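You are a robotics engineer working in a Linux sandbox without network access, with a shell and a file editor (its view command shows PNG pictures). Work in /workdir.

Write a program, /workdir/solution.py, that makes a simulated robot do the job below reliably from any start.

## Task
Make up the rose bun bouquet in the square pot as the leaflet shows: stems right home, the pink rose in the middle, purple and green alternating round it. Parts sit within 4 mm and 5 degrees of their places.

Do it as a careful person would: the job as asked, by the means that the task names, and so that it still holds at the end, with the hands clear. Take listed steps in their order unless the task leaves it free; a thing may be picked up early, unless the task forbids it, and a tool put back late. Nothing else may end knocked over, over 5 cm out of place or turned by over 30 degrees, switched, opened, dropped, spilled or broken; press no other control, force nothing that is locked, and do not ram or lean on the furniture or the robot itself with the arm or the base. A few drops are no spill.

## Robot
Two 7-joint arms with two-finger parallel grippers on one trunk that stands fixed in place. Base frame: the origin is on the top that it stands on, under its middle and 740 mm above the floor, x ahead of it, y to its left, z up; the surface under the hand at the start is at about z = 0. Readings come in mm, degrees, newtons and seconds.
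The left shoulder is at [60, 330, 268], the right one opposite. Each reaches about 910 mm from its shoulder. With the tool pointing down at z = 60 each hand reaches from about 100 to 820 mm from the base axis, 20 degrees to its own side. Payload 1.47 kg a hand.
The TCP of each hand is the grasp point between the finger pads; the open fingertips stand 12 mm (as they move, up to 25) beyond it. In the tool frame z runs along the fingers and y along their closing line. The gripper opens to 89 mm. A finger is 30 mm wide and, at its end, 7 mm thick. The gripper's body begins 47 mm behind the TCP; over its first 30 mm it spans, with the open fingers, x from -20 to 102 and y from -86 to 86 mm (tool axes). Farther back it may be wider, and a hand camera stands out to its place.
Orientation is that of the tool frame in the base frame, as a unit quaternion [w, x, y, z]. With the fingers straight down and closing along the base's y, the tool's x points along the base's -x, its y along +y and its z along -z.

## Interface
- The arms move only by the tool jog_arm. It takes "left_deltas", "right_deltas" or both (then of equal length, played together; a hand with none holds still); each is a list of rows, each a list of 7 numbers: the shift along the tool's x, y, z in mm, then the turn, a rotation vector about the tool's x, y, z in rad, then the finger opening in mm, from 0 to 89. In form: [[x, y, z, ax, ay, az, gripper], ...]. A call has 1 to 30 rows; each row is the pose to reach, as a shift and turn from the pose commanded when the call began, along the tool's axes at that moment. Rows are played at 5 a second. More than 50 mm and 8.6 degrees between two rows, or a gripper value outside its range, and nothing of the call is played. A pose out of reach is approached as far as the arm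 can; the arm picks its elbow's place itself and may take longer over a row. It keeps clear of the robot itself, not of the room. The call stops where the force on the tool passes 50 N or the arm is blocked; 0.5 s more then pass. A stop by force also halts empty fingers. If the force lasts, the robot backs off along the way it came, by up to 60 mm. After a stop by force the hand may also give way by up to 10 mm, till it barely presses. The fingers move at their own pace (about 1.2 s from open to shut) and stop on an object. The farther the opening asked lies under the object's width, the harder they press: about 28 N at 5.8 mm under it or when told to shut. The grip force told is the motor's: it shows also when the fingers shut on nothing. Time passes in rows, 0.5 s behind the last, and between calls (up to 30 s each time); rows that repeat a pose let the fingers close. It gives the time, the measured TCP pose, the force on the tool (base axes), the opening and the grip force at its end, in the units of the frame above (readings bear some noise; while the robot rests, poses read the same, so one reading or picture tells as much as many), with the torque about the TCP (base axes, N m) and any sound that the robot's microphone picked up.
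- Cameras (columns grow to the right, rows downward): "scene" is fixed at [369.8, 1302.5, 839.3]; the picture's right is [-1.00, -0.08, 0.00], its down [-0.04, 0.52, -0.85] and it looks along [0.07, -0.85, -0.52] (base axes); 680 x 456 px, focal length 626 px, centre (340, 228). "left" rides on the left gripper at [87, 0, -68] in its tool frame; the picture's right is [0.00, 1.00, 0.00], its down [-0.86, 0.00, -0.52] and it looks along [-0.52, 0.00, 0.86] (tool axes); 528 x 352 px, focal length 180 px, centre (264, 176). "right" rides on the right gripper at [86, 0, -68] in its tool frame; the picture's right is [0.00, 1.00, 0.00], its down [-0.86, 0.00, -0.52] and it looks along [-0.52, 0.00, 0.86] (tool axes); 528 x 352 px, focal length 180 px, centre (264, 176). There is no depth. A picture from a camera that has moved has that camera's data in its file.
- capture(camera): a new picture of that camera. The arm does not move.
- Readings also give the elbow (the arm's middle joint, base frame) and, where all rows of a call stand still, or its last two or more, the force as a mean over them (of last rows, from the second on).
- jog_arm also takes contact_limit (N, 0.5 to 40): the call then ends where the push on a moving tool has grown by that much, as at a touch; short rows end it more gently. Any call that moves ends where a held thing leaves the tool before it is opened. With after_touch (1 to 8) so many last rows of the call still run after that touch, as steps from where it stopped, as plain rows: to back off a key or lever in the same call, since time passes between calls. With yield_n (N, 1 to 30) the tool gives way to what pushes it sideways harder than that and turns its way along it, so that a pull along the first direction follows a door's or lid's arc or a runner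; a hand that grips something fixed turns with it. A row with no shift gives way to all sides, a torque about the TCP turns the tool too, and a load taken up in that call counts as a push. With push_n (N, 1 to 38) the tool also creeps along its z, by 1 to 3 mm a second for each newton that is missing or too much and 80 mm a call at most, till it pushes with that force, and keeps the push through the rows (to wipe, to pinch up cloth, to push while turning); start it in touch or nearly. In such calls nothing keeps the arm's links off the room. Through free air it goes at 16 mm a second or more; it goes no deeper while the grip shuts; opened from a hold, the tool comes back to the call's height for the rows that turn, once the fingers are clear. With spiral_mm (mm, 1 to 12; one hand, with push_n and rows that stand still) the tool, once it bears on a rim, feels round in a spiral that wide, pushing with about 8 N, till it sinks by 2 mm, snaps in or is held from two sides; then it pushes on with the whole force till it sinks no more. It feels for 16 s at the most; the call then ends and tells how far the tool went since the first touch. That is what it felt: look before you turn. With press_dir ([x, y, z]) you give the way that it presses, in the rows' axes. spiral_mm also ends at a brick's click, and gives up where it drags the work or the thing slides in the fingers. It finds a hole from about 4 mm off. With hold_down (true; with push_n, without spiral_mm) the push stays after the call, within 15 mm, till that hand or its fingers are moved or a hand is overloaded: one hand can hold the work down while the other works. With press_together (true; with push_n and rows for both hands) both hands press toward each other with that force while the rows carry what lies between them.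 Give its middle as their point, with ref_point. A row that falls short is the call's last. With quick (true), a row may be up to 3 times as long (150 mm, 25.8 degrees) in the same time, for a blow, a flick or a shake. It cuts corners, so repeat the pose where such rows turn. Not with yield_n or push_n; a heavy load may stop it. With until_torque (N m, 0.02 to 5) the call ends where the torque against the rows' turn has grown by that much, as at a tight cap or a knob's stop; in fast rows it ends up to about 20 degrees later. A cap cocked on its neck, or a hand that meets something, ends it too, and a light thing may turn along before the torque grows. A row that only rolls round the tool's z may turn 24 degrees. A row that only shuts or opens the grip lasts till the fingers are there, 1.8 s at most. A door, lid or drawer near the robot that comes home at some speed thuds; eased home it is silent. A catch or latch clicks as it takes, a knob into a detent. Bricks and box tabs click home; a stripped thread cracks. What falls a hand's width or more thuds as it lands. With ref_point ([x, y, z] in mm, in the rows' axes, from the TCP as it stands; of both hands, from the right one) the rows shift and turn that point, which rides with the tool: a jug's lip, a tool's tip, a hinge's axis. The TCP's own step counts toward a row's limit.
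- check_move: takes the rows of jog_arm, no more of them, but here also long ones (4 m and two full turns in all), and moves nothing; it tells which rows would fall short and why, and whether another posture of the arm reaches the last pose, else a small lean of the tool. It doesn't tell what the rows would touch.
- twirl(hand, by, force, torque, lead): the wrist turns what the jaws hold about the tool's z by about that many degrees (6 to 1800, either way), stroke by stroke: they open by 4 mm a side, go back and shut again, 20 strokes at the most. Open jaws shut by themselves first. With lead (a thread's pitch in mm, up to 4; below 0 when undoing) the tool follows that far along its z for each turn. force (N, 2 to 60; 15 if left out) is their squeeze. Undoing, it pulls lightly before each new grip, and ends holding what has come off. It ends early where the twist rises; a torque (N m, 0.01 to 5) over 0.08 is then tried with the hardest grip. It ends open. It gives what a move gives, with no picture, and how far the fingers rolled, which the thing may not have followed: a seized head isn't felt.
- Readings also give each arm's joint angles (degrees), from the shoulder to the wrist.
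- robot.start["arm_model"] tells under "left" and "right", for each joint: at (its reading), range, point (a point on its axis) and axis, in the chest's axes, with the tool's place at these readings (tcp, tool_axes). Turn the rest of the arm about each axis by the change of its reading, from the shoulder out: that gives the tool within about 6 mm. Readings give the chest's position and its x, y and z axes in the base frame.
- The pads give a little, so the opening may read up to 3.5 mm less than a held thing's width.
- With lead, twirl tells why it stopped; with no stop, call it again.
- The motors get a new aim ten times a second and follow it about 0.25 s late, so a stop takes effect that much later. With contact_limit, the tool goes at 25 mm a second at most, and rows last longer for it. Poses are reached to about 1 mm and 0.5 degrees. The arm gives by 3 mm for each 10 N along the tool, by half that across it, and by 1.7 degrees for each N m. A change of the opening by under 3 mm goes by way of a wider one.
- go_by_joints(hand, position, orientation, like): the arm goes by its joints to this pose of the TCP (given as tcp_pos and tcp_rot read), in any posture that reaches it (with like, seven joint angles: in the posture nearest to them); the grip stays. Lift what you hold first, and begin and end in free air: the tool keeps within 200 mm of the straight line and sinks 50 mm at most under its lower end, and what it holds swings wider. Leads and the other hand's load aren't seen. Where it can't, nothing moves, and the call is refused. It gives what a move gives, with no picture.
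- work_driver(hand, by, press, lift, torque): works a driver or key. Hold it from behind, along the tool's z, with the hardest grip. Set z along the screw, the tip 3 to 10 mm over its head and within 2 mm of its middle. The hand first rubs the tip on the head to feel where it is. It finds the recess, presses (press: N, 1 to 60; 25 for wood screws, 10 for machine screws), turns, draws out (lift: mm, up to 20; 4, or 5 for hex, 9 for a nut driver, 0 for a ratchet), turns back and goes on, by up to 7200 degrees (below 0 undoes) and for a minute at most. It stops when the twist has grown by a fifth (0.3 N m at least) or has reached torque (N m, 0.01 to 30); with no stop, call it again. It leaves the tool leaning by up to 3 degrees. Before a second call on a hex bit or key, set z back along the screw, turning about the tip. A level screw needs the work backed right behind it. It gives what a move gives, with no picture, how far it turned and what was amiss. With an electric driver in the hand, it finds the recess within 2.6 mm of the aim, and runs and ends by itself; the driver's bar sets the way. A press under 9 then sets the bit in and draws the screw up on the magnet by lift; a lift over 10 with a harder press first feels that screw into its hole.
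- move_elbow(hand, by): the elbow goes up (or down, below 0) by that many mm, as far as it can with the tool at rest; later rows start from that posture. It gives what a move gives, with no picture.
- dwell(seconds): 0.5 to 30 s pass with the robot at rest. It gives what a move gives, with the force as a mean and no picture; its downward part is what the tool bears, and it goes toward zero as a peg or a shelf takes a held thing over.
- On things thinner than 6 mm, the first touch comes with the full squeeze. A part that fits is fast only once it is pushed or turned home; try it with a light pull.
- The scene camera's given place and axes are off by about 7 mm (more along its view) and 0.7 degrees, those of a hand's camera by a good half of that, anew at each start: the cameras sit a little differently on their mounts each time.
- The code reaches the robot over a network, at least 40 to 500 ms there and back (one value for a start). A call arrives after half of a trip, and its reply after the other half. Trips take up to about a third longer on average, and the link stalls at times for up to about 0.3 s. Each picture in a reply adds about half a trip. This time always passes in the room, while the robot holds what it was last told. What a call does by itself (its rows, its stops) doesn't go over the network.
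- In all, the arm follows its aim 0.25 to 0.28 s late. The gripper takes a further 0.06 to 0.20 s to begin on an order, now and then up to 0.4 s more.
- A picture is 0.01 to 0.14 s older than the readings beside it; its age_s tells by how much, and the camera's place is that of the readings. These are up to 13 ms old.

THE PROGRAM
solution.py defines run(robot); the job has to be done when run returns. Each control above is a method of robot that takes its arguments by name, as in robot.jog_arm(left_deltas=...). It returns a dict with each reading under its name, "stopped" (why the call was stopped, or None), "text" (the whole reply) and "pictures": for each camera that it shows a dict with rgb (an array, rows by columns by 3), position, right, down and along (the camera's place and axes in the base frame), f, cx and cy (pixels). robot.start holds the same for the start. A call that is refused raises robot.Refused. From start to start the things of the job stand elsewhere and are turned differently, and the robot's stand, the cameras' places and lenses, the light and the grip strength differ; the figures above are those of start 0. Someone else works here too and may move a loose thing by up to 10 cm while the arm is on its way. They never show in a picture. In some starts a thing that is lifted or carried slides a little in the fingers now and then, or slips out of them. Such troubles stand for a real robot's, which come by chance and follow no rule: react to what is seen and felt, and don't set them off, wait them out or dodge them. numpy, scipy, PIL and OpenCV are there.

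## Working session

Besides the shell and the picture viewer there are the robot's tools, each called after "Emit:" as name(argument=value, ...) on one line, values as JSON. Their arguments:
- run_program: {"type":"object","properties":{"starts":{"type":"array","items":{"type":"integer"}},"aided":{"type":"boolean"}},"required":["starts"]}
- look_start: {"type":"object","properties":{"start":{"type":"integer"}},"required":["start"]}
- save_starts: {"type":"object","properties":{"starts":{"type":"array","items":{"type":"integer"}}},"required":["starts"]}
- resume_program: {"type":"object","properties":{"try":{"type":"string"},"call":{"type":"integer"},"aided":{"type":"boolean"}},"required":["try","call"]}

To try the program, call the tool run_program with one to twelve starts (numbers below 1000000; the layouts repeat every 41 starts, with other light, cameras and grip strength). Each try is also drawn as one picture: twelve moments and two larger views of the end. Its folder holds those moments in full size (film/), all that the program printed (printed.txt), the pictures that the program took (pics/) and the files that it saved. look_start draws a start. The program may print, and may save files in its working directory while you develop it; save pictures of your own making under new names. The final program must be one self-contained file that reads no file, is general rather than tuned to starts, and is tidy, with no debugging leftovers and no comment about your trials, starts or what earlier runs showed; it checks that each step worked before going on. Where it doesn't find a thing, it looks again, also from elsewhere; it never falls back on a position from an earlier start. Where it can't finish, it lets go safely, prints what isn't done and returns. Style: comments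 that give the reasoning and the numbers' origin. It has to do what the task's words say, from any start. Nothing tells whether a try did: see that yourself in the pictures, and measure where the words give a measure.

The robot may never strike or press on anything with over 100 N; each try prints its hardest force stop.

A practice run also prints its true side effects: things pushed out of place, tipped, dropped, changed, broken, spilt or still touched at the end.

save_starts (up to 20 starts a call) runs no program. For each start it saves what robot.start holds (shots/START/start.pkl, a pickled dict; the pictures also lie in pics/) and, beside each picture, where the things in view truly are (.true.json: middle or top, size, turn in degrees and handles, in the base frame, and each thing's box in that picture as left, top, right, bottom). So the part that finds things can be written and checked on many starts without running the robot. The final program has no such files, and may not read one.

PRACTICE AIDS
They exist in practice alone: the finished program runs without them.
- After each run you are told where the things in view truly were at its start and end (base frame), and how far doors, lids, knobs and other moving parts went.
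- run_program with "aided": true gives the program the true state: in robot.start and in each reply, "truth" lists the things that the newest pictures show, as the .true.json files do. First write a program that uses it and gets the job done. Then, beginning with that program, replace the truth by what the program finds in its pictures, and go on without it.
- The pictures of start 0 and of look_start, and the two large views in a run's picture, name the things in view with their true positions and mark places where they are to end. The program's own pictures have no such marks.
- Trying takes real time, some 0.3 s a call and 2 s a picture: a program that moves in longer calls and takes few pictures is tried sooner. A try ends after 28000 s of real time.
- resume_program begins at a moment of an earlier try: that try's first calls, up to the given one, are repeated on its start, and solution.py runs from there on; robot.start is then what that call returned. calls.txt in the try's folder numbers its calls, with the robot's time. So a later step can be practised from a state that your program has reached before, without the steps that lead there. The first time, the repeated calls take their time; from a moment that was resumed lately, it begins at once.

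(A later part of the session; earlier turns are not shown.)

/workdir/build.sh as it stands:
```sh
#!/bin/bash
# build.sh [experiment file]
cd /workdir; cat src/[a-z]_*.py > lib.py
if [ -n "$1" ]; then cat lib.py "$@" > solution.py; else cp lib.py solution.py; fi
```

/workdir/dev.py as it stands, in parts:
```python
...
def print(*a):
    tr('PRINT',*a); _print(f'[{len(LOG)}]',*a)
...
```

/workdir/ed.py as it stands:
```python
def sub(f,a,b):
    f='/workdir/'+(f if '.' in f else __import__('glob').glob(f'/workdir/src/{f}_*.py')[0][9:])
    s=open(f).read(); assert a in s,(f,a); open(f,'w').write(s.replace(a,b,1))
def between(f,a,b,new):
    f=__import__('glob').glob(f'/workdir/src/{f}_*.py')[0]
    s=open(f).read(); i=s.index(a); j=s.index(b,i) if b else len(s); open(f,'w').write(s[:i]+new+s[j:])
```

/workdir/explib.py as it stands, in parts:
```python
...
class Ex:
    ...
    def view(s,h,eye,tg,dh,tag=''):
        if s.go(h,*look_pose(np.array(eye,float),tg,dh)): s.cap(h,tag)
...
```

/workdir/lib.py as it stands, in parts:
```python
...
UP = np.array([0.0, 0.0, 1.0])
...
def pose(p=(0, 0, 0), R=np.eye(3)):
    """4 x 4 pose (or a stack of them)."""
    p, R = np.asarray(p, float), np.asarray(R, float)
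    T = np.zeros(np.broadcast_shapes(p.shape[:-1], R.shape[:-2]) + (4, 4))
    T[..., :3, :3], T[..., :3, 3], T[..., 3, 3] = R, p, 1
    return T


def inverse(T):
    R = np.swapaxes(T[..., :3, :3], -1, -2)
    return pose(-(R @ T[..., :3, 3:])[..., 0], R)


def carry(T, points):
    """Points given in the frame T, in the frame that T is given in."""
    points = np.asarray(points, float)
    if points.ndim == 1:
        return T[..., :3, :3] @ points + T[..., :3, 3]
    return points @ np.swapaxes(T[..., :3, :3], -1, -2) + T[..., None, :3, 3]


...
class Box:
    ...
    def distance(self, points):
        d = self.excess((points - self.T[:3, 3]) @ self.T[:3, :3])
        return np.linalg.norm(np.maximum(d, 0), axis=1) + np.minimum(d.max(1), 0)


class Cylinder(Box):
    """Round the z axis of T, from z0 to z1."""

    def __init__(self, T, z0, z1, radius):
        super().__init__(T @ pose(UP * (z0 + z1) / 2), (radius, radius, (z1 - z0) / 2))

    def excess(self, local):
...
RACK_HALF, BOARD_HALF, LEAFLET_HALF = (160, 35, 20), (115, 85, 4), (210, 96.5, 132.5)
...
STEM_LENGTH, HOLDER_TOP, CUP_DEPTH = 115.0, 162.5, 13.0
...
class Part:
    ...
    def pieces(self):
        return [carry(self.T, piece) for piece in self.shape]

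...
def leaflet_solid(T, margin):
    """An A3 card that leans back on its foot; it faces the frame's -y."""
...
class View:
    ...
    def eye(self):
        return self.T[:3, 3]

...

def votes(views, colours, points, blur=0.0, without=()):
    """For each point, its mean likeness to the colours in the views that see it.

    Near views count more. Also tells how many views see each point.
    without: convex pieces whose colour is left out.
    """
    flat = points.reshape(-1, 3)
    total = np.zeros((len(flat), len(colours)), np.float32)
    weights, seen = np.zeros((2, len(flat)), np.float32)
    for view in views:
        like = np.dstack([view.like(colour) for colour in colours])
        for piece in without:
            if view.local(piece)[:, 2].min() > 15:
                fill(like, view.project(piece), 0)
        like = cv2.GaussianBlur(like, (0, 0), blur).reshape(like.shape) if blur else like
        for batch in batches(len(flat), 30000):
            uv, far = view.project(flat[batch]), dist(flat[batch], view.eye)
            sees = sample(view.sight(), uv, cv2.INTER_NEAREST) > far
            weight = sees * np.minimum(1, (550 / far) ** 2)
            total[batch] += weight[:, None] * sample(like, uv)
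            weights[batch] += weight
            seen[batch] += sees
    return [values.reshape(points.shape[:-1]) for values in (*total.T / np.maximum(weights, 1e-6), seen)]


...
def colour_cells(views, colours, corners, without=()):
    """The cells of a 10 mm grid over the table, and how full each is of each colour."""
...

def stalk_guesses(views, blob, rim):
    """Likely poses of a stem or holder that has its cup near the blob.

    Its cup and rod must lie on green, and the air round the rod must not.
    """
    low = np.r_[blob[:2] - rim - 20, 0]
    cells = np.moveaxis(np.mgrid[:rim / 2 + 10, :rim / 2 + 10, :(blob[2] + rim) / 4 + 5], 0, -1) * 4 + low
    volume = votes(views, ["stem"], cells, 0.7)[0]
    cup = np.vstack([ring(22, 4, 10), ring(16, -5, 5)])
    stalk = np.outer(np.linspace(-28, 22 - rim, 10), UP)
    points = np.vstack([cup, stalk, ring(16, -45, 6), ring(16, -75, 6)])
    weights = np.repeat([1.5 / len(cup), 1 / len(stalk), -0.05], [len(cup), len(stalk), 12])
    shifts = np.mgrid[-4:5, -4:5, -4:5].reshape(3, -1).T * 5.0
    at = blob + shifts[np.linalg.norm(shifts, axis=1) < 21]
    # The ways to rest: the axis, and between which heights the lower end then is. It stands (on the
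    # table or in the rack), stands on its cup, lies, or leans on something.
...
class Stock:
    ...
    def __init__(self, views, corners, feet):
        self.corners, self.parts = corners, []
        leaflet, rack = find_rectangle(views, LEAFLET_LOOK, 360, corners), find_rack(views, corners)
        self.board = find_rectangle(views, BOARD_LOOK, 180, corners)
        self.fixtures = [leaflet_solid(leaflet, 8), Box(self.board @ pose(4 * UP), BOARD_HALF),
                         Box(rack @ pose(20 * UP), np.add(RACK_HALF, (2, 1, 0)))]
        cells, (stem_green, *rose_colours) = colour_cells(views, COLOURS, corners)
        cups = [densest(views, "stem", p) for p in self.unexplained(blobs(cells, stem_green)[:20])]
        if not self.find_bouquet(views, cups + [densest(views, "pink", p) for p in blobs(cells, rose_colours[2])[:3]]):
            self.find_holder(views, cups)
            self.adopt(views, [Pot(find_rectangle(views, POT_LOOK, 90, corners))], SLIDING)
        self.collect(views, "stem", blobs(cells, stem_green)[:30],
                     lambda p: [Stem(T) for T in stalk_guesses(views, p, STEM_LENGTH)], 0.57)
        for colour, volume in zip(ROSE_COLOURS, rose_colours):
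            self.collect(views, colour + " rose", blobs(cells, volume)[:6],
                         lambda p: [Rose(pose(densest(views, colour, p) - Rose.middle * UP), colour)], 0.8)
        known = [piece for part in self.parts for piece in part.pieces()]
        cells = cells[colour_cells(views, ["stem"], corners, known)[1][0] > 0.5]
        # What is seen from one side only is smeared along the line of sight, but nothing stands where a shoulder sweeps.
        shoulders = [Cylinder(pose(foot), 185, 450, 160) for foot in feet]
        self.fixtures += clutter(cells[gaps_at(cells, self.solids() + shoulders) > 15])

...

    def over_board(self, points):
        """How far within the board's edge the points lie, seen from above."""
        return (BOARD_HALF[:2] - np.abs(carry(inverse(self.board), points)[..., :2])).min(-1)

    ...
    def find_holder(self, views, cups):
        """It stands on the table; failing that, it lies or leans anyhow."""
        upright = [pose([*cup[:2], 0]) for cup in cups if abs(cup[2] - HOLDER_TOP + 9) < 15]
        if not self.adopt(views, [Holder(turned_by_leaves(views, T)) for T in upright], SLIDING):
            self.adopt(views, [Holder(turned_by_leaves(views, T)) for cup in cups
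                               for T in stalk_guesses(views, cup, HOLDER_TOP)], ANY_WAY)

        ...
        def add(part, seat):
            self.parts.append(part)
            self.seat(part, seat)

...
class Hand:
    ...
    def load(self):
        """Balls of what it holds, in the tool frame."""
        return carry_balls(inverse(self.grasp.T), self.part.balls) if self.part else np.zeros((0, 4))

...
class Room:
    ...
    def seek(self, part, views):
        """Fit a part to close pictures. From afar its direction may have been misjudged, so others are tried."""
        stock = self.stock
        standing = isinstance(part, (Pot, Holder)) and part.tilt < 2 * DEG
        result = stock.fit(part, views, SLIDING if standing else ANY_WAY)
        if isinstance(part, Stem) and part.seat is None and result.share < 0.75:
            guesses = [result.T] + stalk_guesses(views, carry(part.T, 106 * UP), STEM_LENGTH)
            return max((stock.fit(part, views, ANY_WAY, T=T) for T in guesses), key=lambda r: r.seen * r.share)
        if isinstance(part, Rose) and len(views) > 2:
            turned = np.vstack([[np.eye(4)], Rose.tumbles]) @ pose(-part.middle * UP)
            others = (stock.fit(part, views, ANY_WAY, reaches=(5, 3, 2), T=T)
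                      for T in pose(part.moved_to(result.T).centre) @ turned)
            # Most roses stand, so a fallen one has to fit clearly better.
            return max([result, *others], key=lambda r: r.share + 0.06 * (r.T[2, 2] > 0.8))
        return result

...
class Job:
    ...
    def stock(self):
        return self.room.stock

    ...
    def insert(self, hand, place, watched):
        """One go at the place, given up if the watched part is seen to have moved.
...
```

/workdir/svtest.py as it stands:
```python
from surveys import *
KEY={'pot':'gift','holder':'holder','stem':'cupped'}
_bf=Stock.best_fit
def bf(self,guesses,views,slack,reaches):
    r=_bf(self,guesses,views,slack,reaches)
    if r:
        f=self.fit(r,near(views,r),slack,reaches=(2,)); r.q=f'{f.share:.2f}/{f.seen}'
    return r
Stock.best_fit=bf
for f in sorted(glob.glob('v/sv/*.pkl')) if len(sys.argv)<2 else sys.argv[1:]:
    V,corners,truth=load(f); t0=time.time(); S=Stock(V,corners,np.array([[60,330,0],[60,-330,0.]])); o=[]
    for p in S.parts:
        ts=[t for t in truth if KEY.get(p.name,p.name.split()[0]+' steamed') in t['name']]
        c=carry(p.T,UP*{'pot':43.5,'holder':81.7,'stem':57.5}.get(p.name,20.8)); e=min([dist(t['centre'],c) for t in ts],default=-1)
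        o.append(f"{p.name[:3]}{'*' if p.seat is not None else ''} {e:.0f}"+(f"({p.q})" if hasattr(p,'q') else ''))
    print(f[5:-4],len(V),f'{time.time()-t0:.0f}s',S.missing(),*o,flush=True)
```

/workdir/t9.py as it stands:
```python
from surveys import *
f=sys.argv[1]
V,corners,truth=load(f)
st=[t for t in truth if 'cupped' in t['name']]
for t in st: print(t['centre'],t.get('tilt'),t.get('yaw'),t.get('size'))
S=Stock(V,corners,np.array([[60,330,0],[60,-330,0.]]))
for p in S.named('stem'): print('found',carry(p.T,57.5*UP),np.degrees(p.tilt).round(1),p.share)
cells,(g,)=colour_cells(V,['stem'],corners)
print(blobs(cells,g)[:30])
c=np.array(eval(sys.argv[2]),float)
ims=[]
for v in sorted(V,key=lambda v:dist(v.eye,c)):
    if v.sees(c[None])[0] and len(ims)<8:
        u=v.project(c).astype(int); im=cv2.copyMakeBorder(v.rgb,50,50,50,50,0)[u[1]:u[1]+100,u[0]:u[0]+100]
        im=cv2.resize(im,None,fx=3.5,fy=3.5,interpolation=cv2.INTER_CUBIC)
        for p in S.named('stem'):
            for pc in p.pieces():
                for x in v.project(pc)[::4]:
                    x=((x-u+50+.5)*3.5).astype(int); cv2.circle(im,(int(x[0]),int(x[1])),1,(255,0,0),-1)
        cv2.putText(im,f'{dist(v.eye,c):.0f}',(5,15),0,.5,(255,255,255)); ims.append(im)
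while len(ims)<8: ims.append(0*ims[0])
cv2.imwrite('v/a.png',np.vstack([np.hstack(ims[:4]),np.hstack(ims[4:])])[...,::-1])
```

View /workdir/v/a.png

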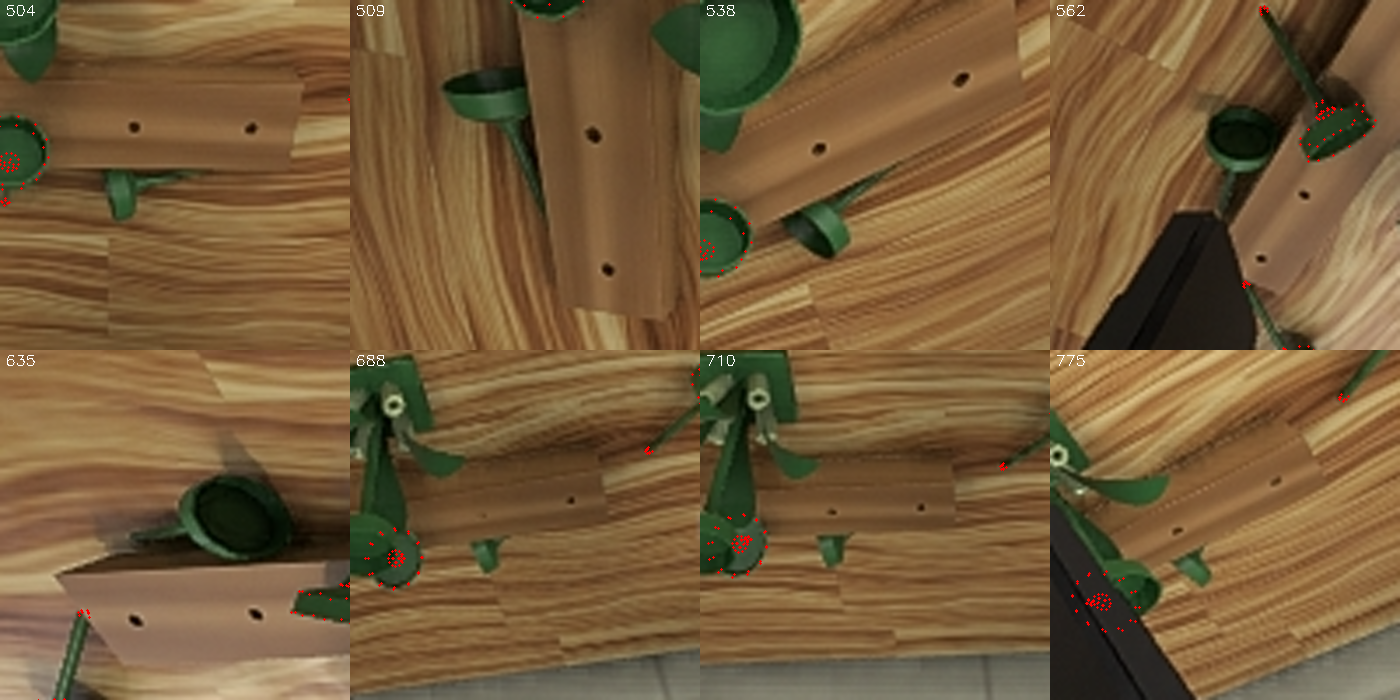

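```bash
cd /workdir; python3 - <<'EOF'
import json,glob
for s in range(30):
    fs=glob.glob(f'shots/{s}/pics/*scene*.true.json')
    if not fs: print(s,'none'); continue
    T={}
    for f in glob.glob(f'shots/{s}/pics/*.true.json'):
        d=json.load(open(f)); d=d if isinstance(d,list) else d.get('things',d)
        for t in d:
            if 'cupped' in t['name']: T[tuple(t['centre'])]=t['tilt']
    print(s,T)
EOF
python3 t9.py v/sv/018_start17_102.pkl 500,0,20 | head -9
```

```text
0 {(774.0, 354.0, 15.0): 78, (792.0, 177.0, 15.0): 78, (655.0, 148.0, 15.0): 78, (558.0, 29.0, 15.0): 78}
1 {(833.0, 271.0, 15.0): 78, (702.0, 39.0, 15.0): 78, (618.0, 197.0, 66.0): 1, (559.0, 139.0, 66.0): 2}
2 {(92.0, 144.0, 58.0): 180, (372.0, 113.0, 15.0): 78, (494.0, 28.0, 15.0): 78, (461.0, -165.0, 15.0): 78}
3 {(600.0, 607.0, 15.0): 78, (610.0, 390.0, 15.0): 78, (435.0, 400.0, 66.0): 1, (432.0, 318.0, 66.0): 2}
4 {(844.0, 197.0, 15.0): 78, (660.0, 135.0, 15.0): 78, (662.0, 66.0, 15.0): 78, (489.0, 95.0, 66.0): 2}
5 {(58.0, 229.0, 15.0): 78, (220.0, 277.0, 15.0): 78, (328.0, 137.0, 66.0): 1, (448.0, 230.0, 15.0): 78}
6 {(883.0, 207.0, 15.0): 78, (773.0, 268.0, 15.0): 78, (703.0, 51.0, 15.0): 78, (573.0, 181.0, 15.0): 78}
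7 {(486.0, 698.0, 15.0): 78, (502.0, 501.0, 15.0): 78, (391.0, 556.0, 35.0): 55, (390.0, 398.0, 15.0): 78}
8 {(793.0, 244.0, 15.0): 78, (649.0, 261.0, 66.0): 2, (614.0, 113.0, 15.0): 78, (467.0, 109.0, 15.0): 78}
9 {(-32.0, 194.0, 15.0): 78, (138.0, 172.0, 66.0): 2, (200.0, 233.0, 66.0): 1, (304.0, 341.0, 15.0): 78}
10 {(815.0, 277.0, 15.0): 78, (729.0, 80.0, 15.0): 78, (638.0, 251.0, 66.0): 1, (558.0, 53.0, 15.0): 78}
11 {(105.0, 201.0, 35.0): 55, (257.0, 281.0, 15.0): 78, (328.0, 185.0, 58.0): 5, (473.0, 152.0, 15.0): 78}
12 {(803.0, 450.0, 15.0): 78, (692.0, 204.0, 66.0): 2, (700.0, 131.0, 35.0): 55, (621.0, 17.0, 15.0): 78}
13 {(841.0, 186.0, 15.0): 78, (714.0, 366.0, 66.0): 2, (645.0, 152.0, 15.0): 78, (530.0, 185.0, 15.0): 78}
14 {(757.0, 241.0, 15.0): 78, (651.0, 236.0, 66.0): 2, (644.0, 159.0, 35.0): 54, (529.0, 117.0, 66.0): 2}
15 {(816.0, 427.0, 15.0): 78, (756.0, 351.0, 35.0): 55, (667.0, 94.0, 15.0): 78, (604.0, 209.0, 15.0): 78}
16 {(854.0, 507.0, 15.0): 78, (815.0, 316.0, 15.0): 78, (716.0, 225.0, 35.0): 55, (650.0, 84.0, 15.0): 78}
17 {(453.0, 738.0, 15.0): 78, (513.0, 547.0, 17.0): 79, (512.0, 442.0, 15.0): 78, (387.0, 365.0, 15.0): 78}
18 {(13.0, 207.0, 15.0): 78, (102.0, 158.0, 66.0): 2, (155.0, 437.0, 15.0): 78, (219.0, 282.0, 66.0): 2}
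19 {(856.0, 350.0, 15.0): 78, (750.0, 228.0, 15.0): 78, (729.0, 98.0, 15.0): 78, (478.0, 104.0, 15.0): 78}
20 {(791.0, 396.0, 15.0): 78, (759.0, 79.0, 15.0): 78, (674.0, 139.0, 15.0): 78, (528.0, 35.0, 15.0): 78}
21 {(827.0, 278.0, 15.0): 78, (729.0, 137.0, 15.0): 78, (618.0, 197.0, 66.0): 1, (561.0, 70.0, 15.0): 78}
22 {(777.0, 221.0, 15.0): 78, (639.0, 260.0, 66.0): 2, (665.0, 33.0, 15.0): 78, (547.0, 88.0, 15.0): 78}
23 {(838.0, 120.0, 15.0): 78, (672.0, 269.0, 66.0): 2, (639.0, 40.0, 15.0): 78, (498.0, 23.0, 15.0): 78}
24 {(768.0, 338.0, 66.0): 1, (714.0, 274.0, 66.0): 2, (659.0, 206.0, 66.0): 1, (634.0, 99.0, 15.0): 78}
25 {(845.0, 494.0, 15.0): 78, (819.0, 267.0, 15.0): 78, (756.0, 261.0, 35.0): 55, (683.0, 158.0, 15.0): 78}
26 {(503.0, 478.0, 15.0): 78, (572.0, 166.0, 15.0): 78, (454.0, 261.0, 66.0): 1, (452.0, 179.0, 66.0): 2}
27 {(830.0, 412.0, 15.0): 78, (802.0, 225.0, 15.0): 78, (678.0, 262.0, 66.0): 1, (653.0, 40.0, 15.0): 78}
28 {(755.0, 406.0, 15.0): 78, (688.0, 144.0, 66.0): 2, (618.0, 92.0, 66.0): 1, (550.0, 44.0, 66.0): 2}
29 {(847.0, 363.0, 15.0): 78, (765.0, 267.0, 35.0): 54, (666.0, 186.0, 66.0): 1, (628.0, 113.0, 66.0): 2}
[453.0, 738.0, 15.0] 78 -135.0 [55.0, 52.0, 115.0]
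[513.0, 547.0, 17.0] 79 174.0 [55.0, 52.0, 115.0]
[512.0, 442.0, 15.0] 78 178.0 [55.0, 52.0, 115.0]
[387.0, 365.0, 15.0] 78 -38.0 [55.0, 52.0, 115.0]
found [453.  738.5  15.3] 78.3 0.824
found [512.2 546.9  16.7] 79.5 0.693939393939394
found [387.5 365.4  15.1] 77.8 0.6751054852320675
found [508.2 542.9  32.4] 97.4 0.7
[[ 412.  770.   40.]
```

```bash
cd /workdir; python3 t9.py v/sv/018_start17_102.pkl 480,490,20 | tail -22
```

```text
[453.0, 738.0, 15.0] 78 -135.0 [55.0, 52.0, 115.0]
[513.0, 547.0, 17.0] 79 174.0 [55.0, 52.0, 115.0]
[512.0, 442.0, 15.0] 78 178.0 [55.0, 52.0, 115.0]
[387.0, 365.0, 15.0] 78 -38.0 [55.0, 52.0, 115.0]
found [453.  738.5  15.3] 78.3 0.824
found [512.2 546.9  16.7] 79.5 0.693939393939394
found [387.5 365.4  15.1] 77.8 0.6751054852320675
found [508.2 542.9  32.4] 97.4 0.7
[[ 412.  770.   40.]
 [ 512.  600.   30.]
 [ 362.  330.   30.]
 [ 512.  490.   30.]
 [ 132.  790.  100.]
 [ 212.  670.   70.]
 [ 482.  540.   90.]
 [ 552.  940.  120.]
 [ 602.  910.   70.]
 [ 552. -250.   70.]
 [ 482.  -70.  100.]
 [ 482.  -50.   60.]
 [ 162.  750.   40.]
 [ 652. 1040.   60.]]
```

View /workdir/v/a.png

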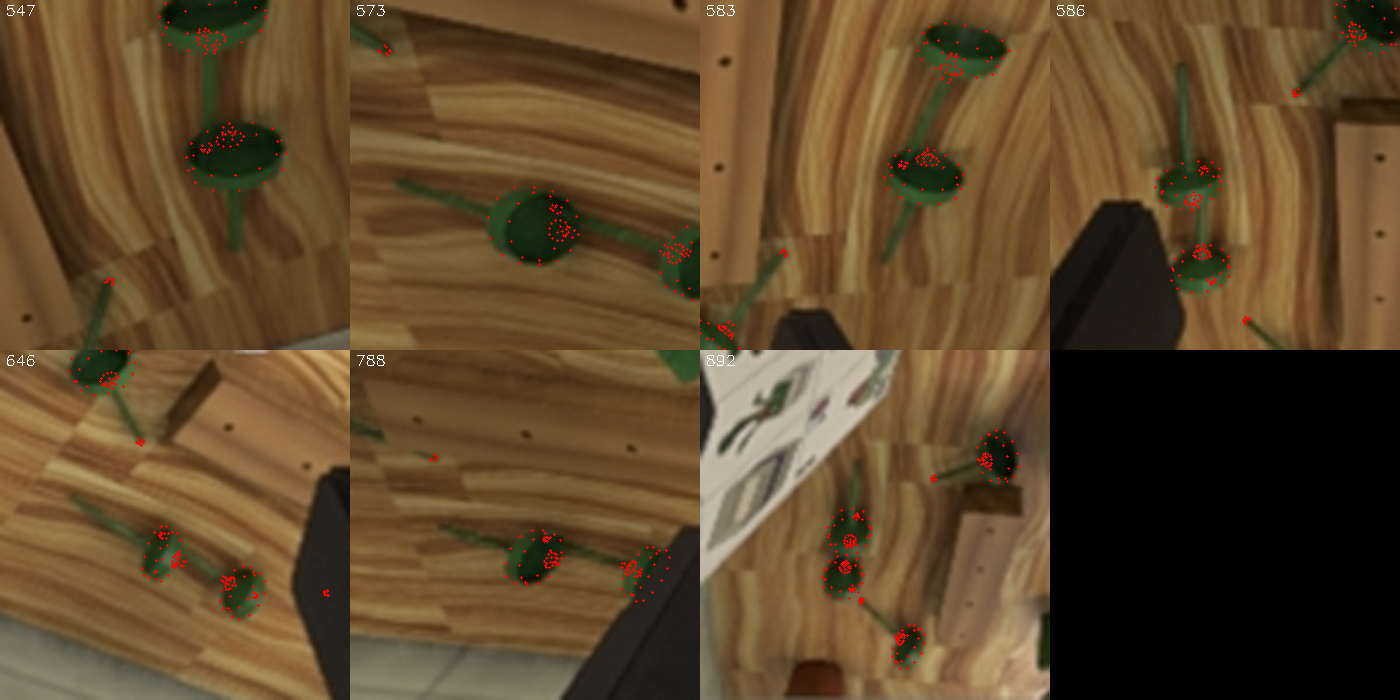

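```bash
cd /workdir; cat > /tmp/e.py <<'EOF'
import sys; sys.path.insert(0,'/workdir')
from ed import *
sub('b','''        return np.linalg.norm(np.maximum(d, 0), axis=1) + np.minimum(d.max(1), 0)

''','''        return np.linalg.norm(np.maximum(d, 0), axis=1) + np.minimum(d.max(1), 0)

    def hides(self, points, eye):
        """Which of the points lie behind the box, seen from the eye."""
        a, b = carry(inverse(self.T), eye), carry(inverse(self.T), points)
        crossings = (np.array([[-self.half], [self.half]]) - a) / (b - a + 1e-9)
        return crossings.min(0).max(1) < np.minimum(crossings.max(0).min(1), 1)

''')
sub('f','def votes(views, colours, points, blur=0.0, without=()):','def votes(views, colours, points, blur=0.0, without=(), screen=None):')
sub('f','''    without: convex pieces whose colour is left out.
''','''    without: convex pieces whose colour is left out; screen: a box that may be in the way.
''')
sub('f','''            weight = sees * np.minimum''','''            if screen:
                sees &= ~screen.hides(flat[batch], view.eye)
            weight = sees * np.minimum''')
sub('f','def stalk_guesses(views, blob, rim):','def stalk_guesses(views, blob, rim, known, rack):')
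sub('f','''    Its cup and rod must lie on green, and the air round the rod must not.
''','''    Its cup and rod must lie on green other than that of the known pieces, and the air round the rod must not.
''')
sub('f','volume = votes(views, ["stem"], cells, 0.7)[0]','volume = votes(views, ["stem"], cells, 0.7, known, rack)[0]')
sub('g','''        self.fixtures = [leaflet_solid(leaflet, 8), Box(self.board @ pose(4 * UP), BOARD_HALF),
                         Box(rack @ pose(20 * UP), np.add(RACK_HALF, (2, 1, 0)))]
''','''        self.rack = Box(rack @ pose(20 * UP), np.add(RACK_HALF, (2, 1, 0)))
        self.fixtures = [leaflet_solid(leaflet, 8), Box(self.board @ pose(4 * UP), BOARD_HALF), self.rack]
''')
sub('g','''stalk_guesses(views, p, STEM_LENGTH)]''','''stalk_guesses(views, p, STEM_LENGTH, self.pieces(), self.rack)]''')
sub('g','''        known = [piece for part in self.parts for piece in part.pieces()]
        cells = cells[colour_cells(views, ["stem"], corners, known)[1][0] > 0.5]
''','''        cells = cells[colour_cells(views, ["stem"], corners, self.pieces())[1][0] > 0.5]
''')
sub('g','stalk_guesses(views, cup, HOLDER_TOP)]','stalk_guesses(views, cup, HOLDER_TOP, [], self.rack)]')
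sub('g','''    def over_board(''','''    def pieces(self, *but):
        return [piece for part in self.parts if part not in but for piece in part.pieces()]

    def over_board(''')
sub('j','''stalk_guesses(views, carry(part.T, 106 * UP), STEM_LENGTH)''','''stalk_guesses(views, carry(part.T, 106 * UP), STEM_LENGTH,
                                                 stock.pieces(part), stock.rack)''')
EOF
python3 /tmp/e.py; ./build.sh; ls v/sv/*.pkl | head -20 | xargs python3 svtest.py > /tmp/sv1.txt 2>&1 & cd /workdir; sleep 2; ls v/sv/*.pkl | tail -n +21 | xargs timeout 560 python3 svtest.py; wait; cat /tmp/sv1.txt
```

```text
018_start16_146 14 11s [] hol 1(0.79/1471) pot 1(0.78/953) ste 1(0.83/685) ste 1(0.78/236) ste 0(0.79/485) ste 1(0.71/267) gre 2(0.99/305) gre 2(0.98/308) pur 2(0.99/362) pur 2(0.96/351) pin 1(0.99/364)
018_start16_88 34 21s [] hol 1(0.82/2859) pot 1(0.84/2120) ste 0(0.86/805) ste 1(0.76/547) ste 1(0.74/513) ste 1(0.67/311) gre 1(0.98/652) gre 2(0.98/781) pur 2(0.99/794) pur 2(0.99/488) pin 2(0.99/771)
018_start17_102 14 26s [] hol 1(0.63/1480) pot 1(0.80/755) ste 1(0.82/376) ste 1(0.69/330) ste 1(0.68/474) ste 0(0.60/283) gre 3(0.99/255) gre 3(0.98/255) pur 2(0.99/203) pur 3(1.00/276) pin 2(0.97/307)
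018_start17_175 14 10s [] hol 1(0.81/1093) pot 1(0.87/1029) ste 1(0.58/419) ste 1(0.72/490) ste 1(0.94/294) ste 1(0.96/235) gre 2(0.97/295) gre 2(0.98/293) pur 2(0.99/296) pur 2(0.99/279) pin 2(0.99/341)
018_start17_222 14 9s [] hol 1(0.78/1247) pot 1(0.72/765) ste 0(0.86/342) ste 1(0.88/181) ste 1(0.83/167) ste 0(0.72/409) gre 1(0.99/353) gre 2(1.00/347) pur 2(0.97/333) pur 2(0.93/363) pin 1(0.99/373)
018_start17_260 14 10s [] hol 1(0.82/1593) pot 1(0.78/818) ste 0(0.77/481) ste 1(0.73/547) ste 1(0.84/438) ste 1(0.87/300) gre 1(0.98/253) gre 3(1.00/223) pur 2(0.97/343) pur 2(0.97/240) pin 2(0.99/332)
018_start17_358 14 10s [] hol 1(0.74/1036) pot 1(0.67/890) ste 1(0.76/422) ste 1(0.80/483) ste 1(0.67/625) ste 1(0.87/404) gre 3(0.98/259) gre 4(0.99/268) pur 2(0.98/348) pur 2(0.99/333) pin 2(0.98/329)
018_start17_437 14 10s [] hol 1(0.84/944) pot 0(0.79/1026) ste 1(0.73/678) ste 1(0.74/762) ste 0(0.78/356) ste 0(0.75/422) gre 1(0.98/267) gre 2(0.99/299) pur 2(0.99/302) pur 2(0.99/319) pin 2(0.98/283)
018_start17_45 18 11s [] hol 1(0.81/1450) pot 1(0.68/996) ste 1(0.66/597) ste 1(0.67/618) ste 1(0.70/293) ste 1(0.71/308) gre 1(0.99/323) gre 2(0.99/340) pur 2(0.95/417) pur 2(0.95/318) pin 1(0.98/346)
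018_start17_478 14 10s [] hol 0(0.83/894) pot 1(0.77/925) ste 1(0.76/403) ste 0(0.72/548) ste 1(0.81/240) ste 1(0.91/330) gre 1(0.97/267) gre 3(0.97/234) pur 2(0.97/282) pur 3(0.98/244) pin 2(0.98/254)
018_start17_523 14 11s [] hol 1(0.87/1058) pot 1(0.67/724) ste 0(0.64/301) ste 1(0.80/295) ste 1(0.74/183) ste 2(0.52/394) gre 1(0.99/271) gre 2(0.99/305) pur 2(0.97/229) pur 2(0.99/296) pin 2(0.99/268)
018_start17_616 14 10s [] hol 1(0.74/787) pot 1(0.72/926) ste 1(0.72/670) ste 1(0.75/521) ste 1(0.83/269) ste 1(0.89/372) gre 3(0.97/268) gre 3(1.00/274) pur 3(0.96/307) pur 2(0.97/304) pin 2(0.98/341)
018_start17_660 14 10s [] hol 1(0.80/1160) pot 1(0.72/865) ste 1(0.77/397) ste 0(0.71/603) ste 0(0.73/509) ste 1(0.86/329) gre 1(0.99/270) gre 3(0.95/251) pur 2(0.98/215) pur 2(1.00/256) pin 2(0.99/287)
018_start18_100 14 27s [] hol 1(0.59/1875) pot 0(0.91/701) ste 2(0.80/420) ste 1(0.70/387) ste 2(0.80/520) ste 0(0.85/540) gre 2(0.98/199) gre 1(0.99/186) pur 1(1.00/226) pur 1(0.99/160) pin 2(0.99/248)
018_start18_158 14 11s [] hol 0(0.81/1325) pot 1(0.82/860) ste 1(0.79/348) ste 1(0.68/336) ste 2(0.81/525) ste 1(0.84/516) gre 2(0.99/183) gre 1(1.00/187) pur 1(1.00/147) pur 1(0.98/220) pin 2(1.00/165)
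018_start18_40 18 14s [] hol 1(0.88/2239) pot 0(0.84/1404) ste 1(0.75/776) ste 2(0.80/561) ste 3(0.75/599) ste 2(0.77/529) gre 3(0.97/207) gre 1(1.00/202) pur 1(0.99/348) pur 1(0.96/284) pin 2(0.99/343)
013_start26_202 14 8s [] hol* 0 pot* 1 ste* 1 ste 1(0.80/418) ste 1(0.62/343) ste 2(0.70/463) gre 1(0.99/220) gre 3(1.00/129) pur 2(1.00/218) pur 2(1.00/240) pin 2(1.00/188)
013_start26_44 18 11s [] hol 1(0.83/1849) pot 1(0.79/1186) ste 2(0.67/392) ste 4(0.70/453) ste 1(0.77/404) ste 1(0.66/499) gre 1(1.00/365) gre 2(0.99/354) pur 2(1.00/352) pur 2(0.99/286) pin 1(1.00/350)
013_start26_447 22 7s [] hol* 1 pot* 1 ste* 2 ste* 1 ste* 1 ste* 1 gre* 4 gre 3(1.00/270) pur 2(1.00/307) pur 2(0.93/447) pin 2(1.00/260)
013_start26_596 30 9s [] hol* 1 pot* 1 ste* 2 ste* 1 ste* 1 ste* 1 gre* 4 gre 5(0.95/324) pur 2(0.95/597) pur 2(1.00/467) pin 2(1.00/332)
013_start26_631 14 6s [] hol* 1 pot* 1 ste* 1 ste* 1 ste* 1 ste* 1 gre* 4 gre 6(0.91/166) pur 2(1.00/251) pur 2(0.92/232) pin 1(0.99/291)
013_start26_714 14 47s ['pot', 'holder', 'stem'] ste 1(0.51/658) ste 7(0.47/856) gre 6(0.91/201) gre 1(0.53/462) pur 2(0.98/210) pur 2(0.93/383) pin 1(0.98/236)
013_start26_867 30 10s [] hol* 1 pot* 1 ste* 2 ste* 1 ste* 1 ste* 1 gre* 4 gre 5(0.92/359) pur 2(1.00/503) pur 2(0.95/594) pin 2(1.00/567)
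013_start26_959 14 6s [] hol* 1 pot* 1 ste* 2 ste* 1 ste* 1 ste* 1 gre* 4 gre 6(0.90/214) pur 2(1.00/225) pur 2(0.93/235) pin 1(1.00/214)
014_start10_48 18 14s [] hol 0(0.76/2101) pot 1(0.94/1367) ste 2(0.68/372) ste 1(0.83/879) ste 1(0.78/599) ste 1(0.68/337) gre 2(0.98/387) gre 2(0.99/389) pur 1(1.00/487) pur 2(0.99/515) pin 2(0.99/467)
014_start14_47 18 14s [] hol 1(0.83/2232) pot 1(0.87/1534) ste 2(0.78/688) ste 2(0.69/398) ste 1(0.70/441) ste 1(0.74/400) gre 1(1.00/357) gre 1(1.00/328) pur 2(0.99/438) pur 2(0.99/537) pin 3(0.99/387)
014_start1_45 18 13s [] hol 0(0.86/1642) pot 0(0.82/1313) ste 1(0.60/352) ste 3(0.73/488) ste 2(0.76/526) ste 1(0.70/565) gre 1(1.00/382) gre 1(0.99/371) pur 2(0.99/341) pur 1(0.99/431) pin 2(0.98/484)
015_start0_107 14 11s [] hol 1(0.77/1681) pot 1(0.77/1078) ste 1(0.80/312) ste 1(0.81/253) ste 1(0.77/388) ste 1(0.70/363) gre 1(0.96/264) gre 2(0.99/377) pur 2(1.00/384) pur 2(1.00/325) pin 1(0.98/395)
015_start0_229 14 10s [] hol* 1 pot* 1 ste 1(0.72/531) ste 1(0.76/277) ste 1(0.70/385) ste 0(0.75/562) gre 1(0.99/282) gre 2(1.00/275) pur 2(1.00/359) pur 2(0.98/359) pin 1(0.99/333)
015_start0_365 14 11s [] hol* 1 pot* 1 ste* 0 ste 1(0.74/480) ste 1(0.63/537) ste 0(0.68/598) gre 1(0.98/285) gre 2(1.00/320) pur 2(1.00/323) pur 2(0.95/349) pin 1(0.92/354)
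015_start0_487 14 10s [] hol* 1 pot* 1 ste* 0 ste* 1 ste* 0 ste 1(0.59/492) gre 3(0.98/270) gre 2(1.00/279) pur 2(0.98/230) pur 2(0.91/341) pin 1(0.99/298)
015_start0_51 18 12s [] hol 1(0.83/2217) pot 1(0.80/1441) ste 2(0.70/400) ste 1(0.61/572) ste 1(0.69/684) ste 1(0.64/314) gre 1(0.98/277) gre 2(1.00/308) pur 2(0.99/398) pur 2(1.00/433) pin 1(0.99/386)
015_start0_764 14 7s [] hol* 1 pot* 1 ste* 1 ste* 1 ste* 2 ste* 1 gre* 2 pur* 3 gre* 4 pur* 3 pin 8(0.87/304)
015_start0_862 22 9s [] hol* 1 pot* 1 ste* 1 ste* 1 ste* 1 ste* 0 gre* 2 pur* 3 gre* 4 pur* 3 pin 9(0.86/537)
015_start26_44 18 11s [] hol 1(0.83/1836) pot 1(0.78/1187) ste 3(0.66/394) ste 4(0.70/456) ste 1(0.79/416) ste 1(0.66/511) gre 2(0.99/366) gre 2(0.98/354) pur 2(1.00/353) pur 2(1.00/286) pin 1(0.99/350)
018_start15_46 18 17s [] hol 0(0.83/1802) pot 1(0.90/1381) ste 1(0.67/642) ste 1(0.60/516) ste 1(0.72/575) ste 2(0.54/294) gre 1(0.99/384) gre 1(1.00/348) pur 1(0.98/408) pur 1(0.96/507) pin 2(0.99/420)
```

```bash
cd /workdir; ./build.sh dev.py; free -m
```

```text
               total        used        free      shared  buff/cache   available
Mem:            3984         320        3351          13         542        3664
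Swap:              0           0           0
```

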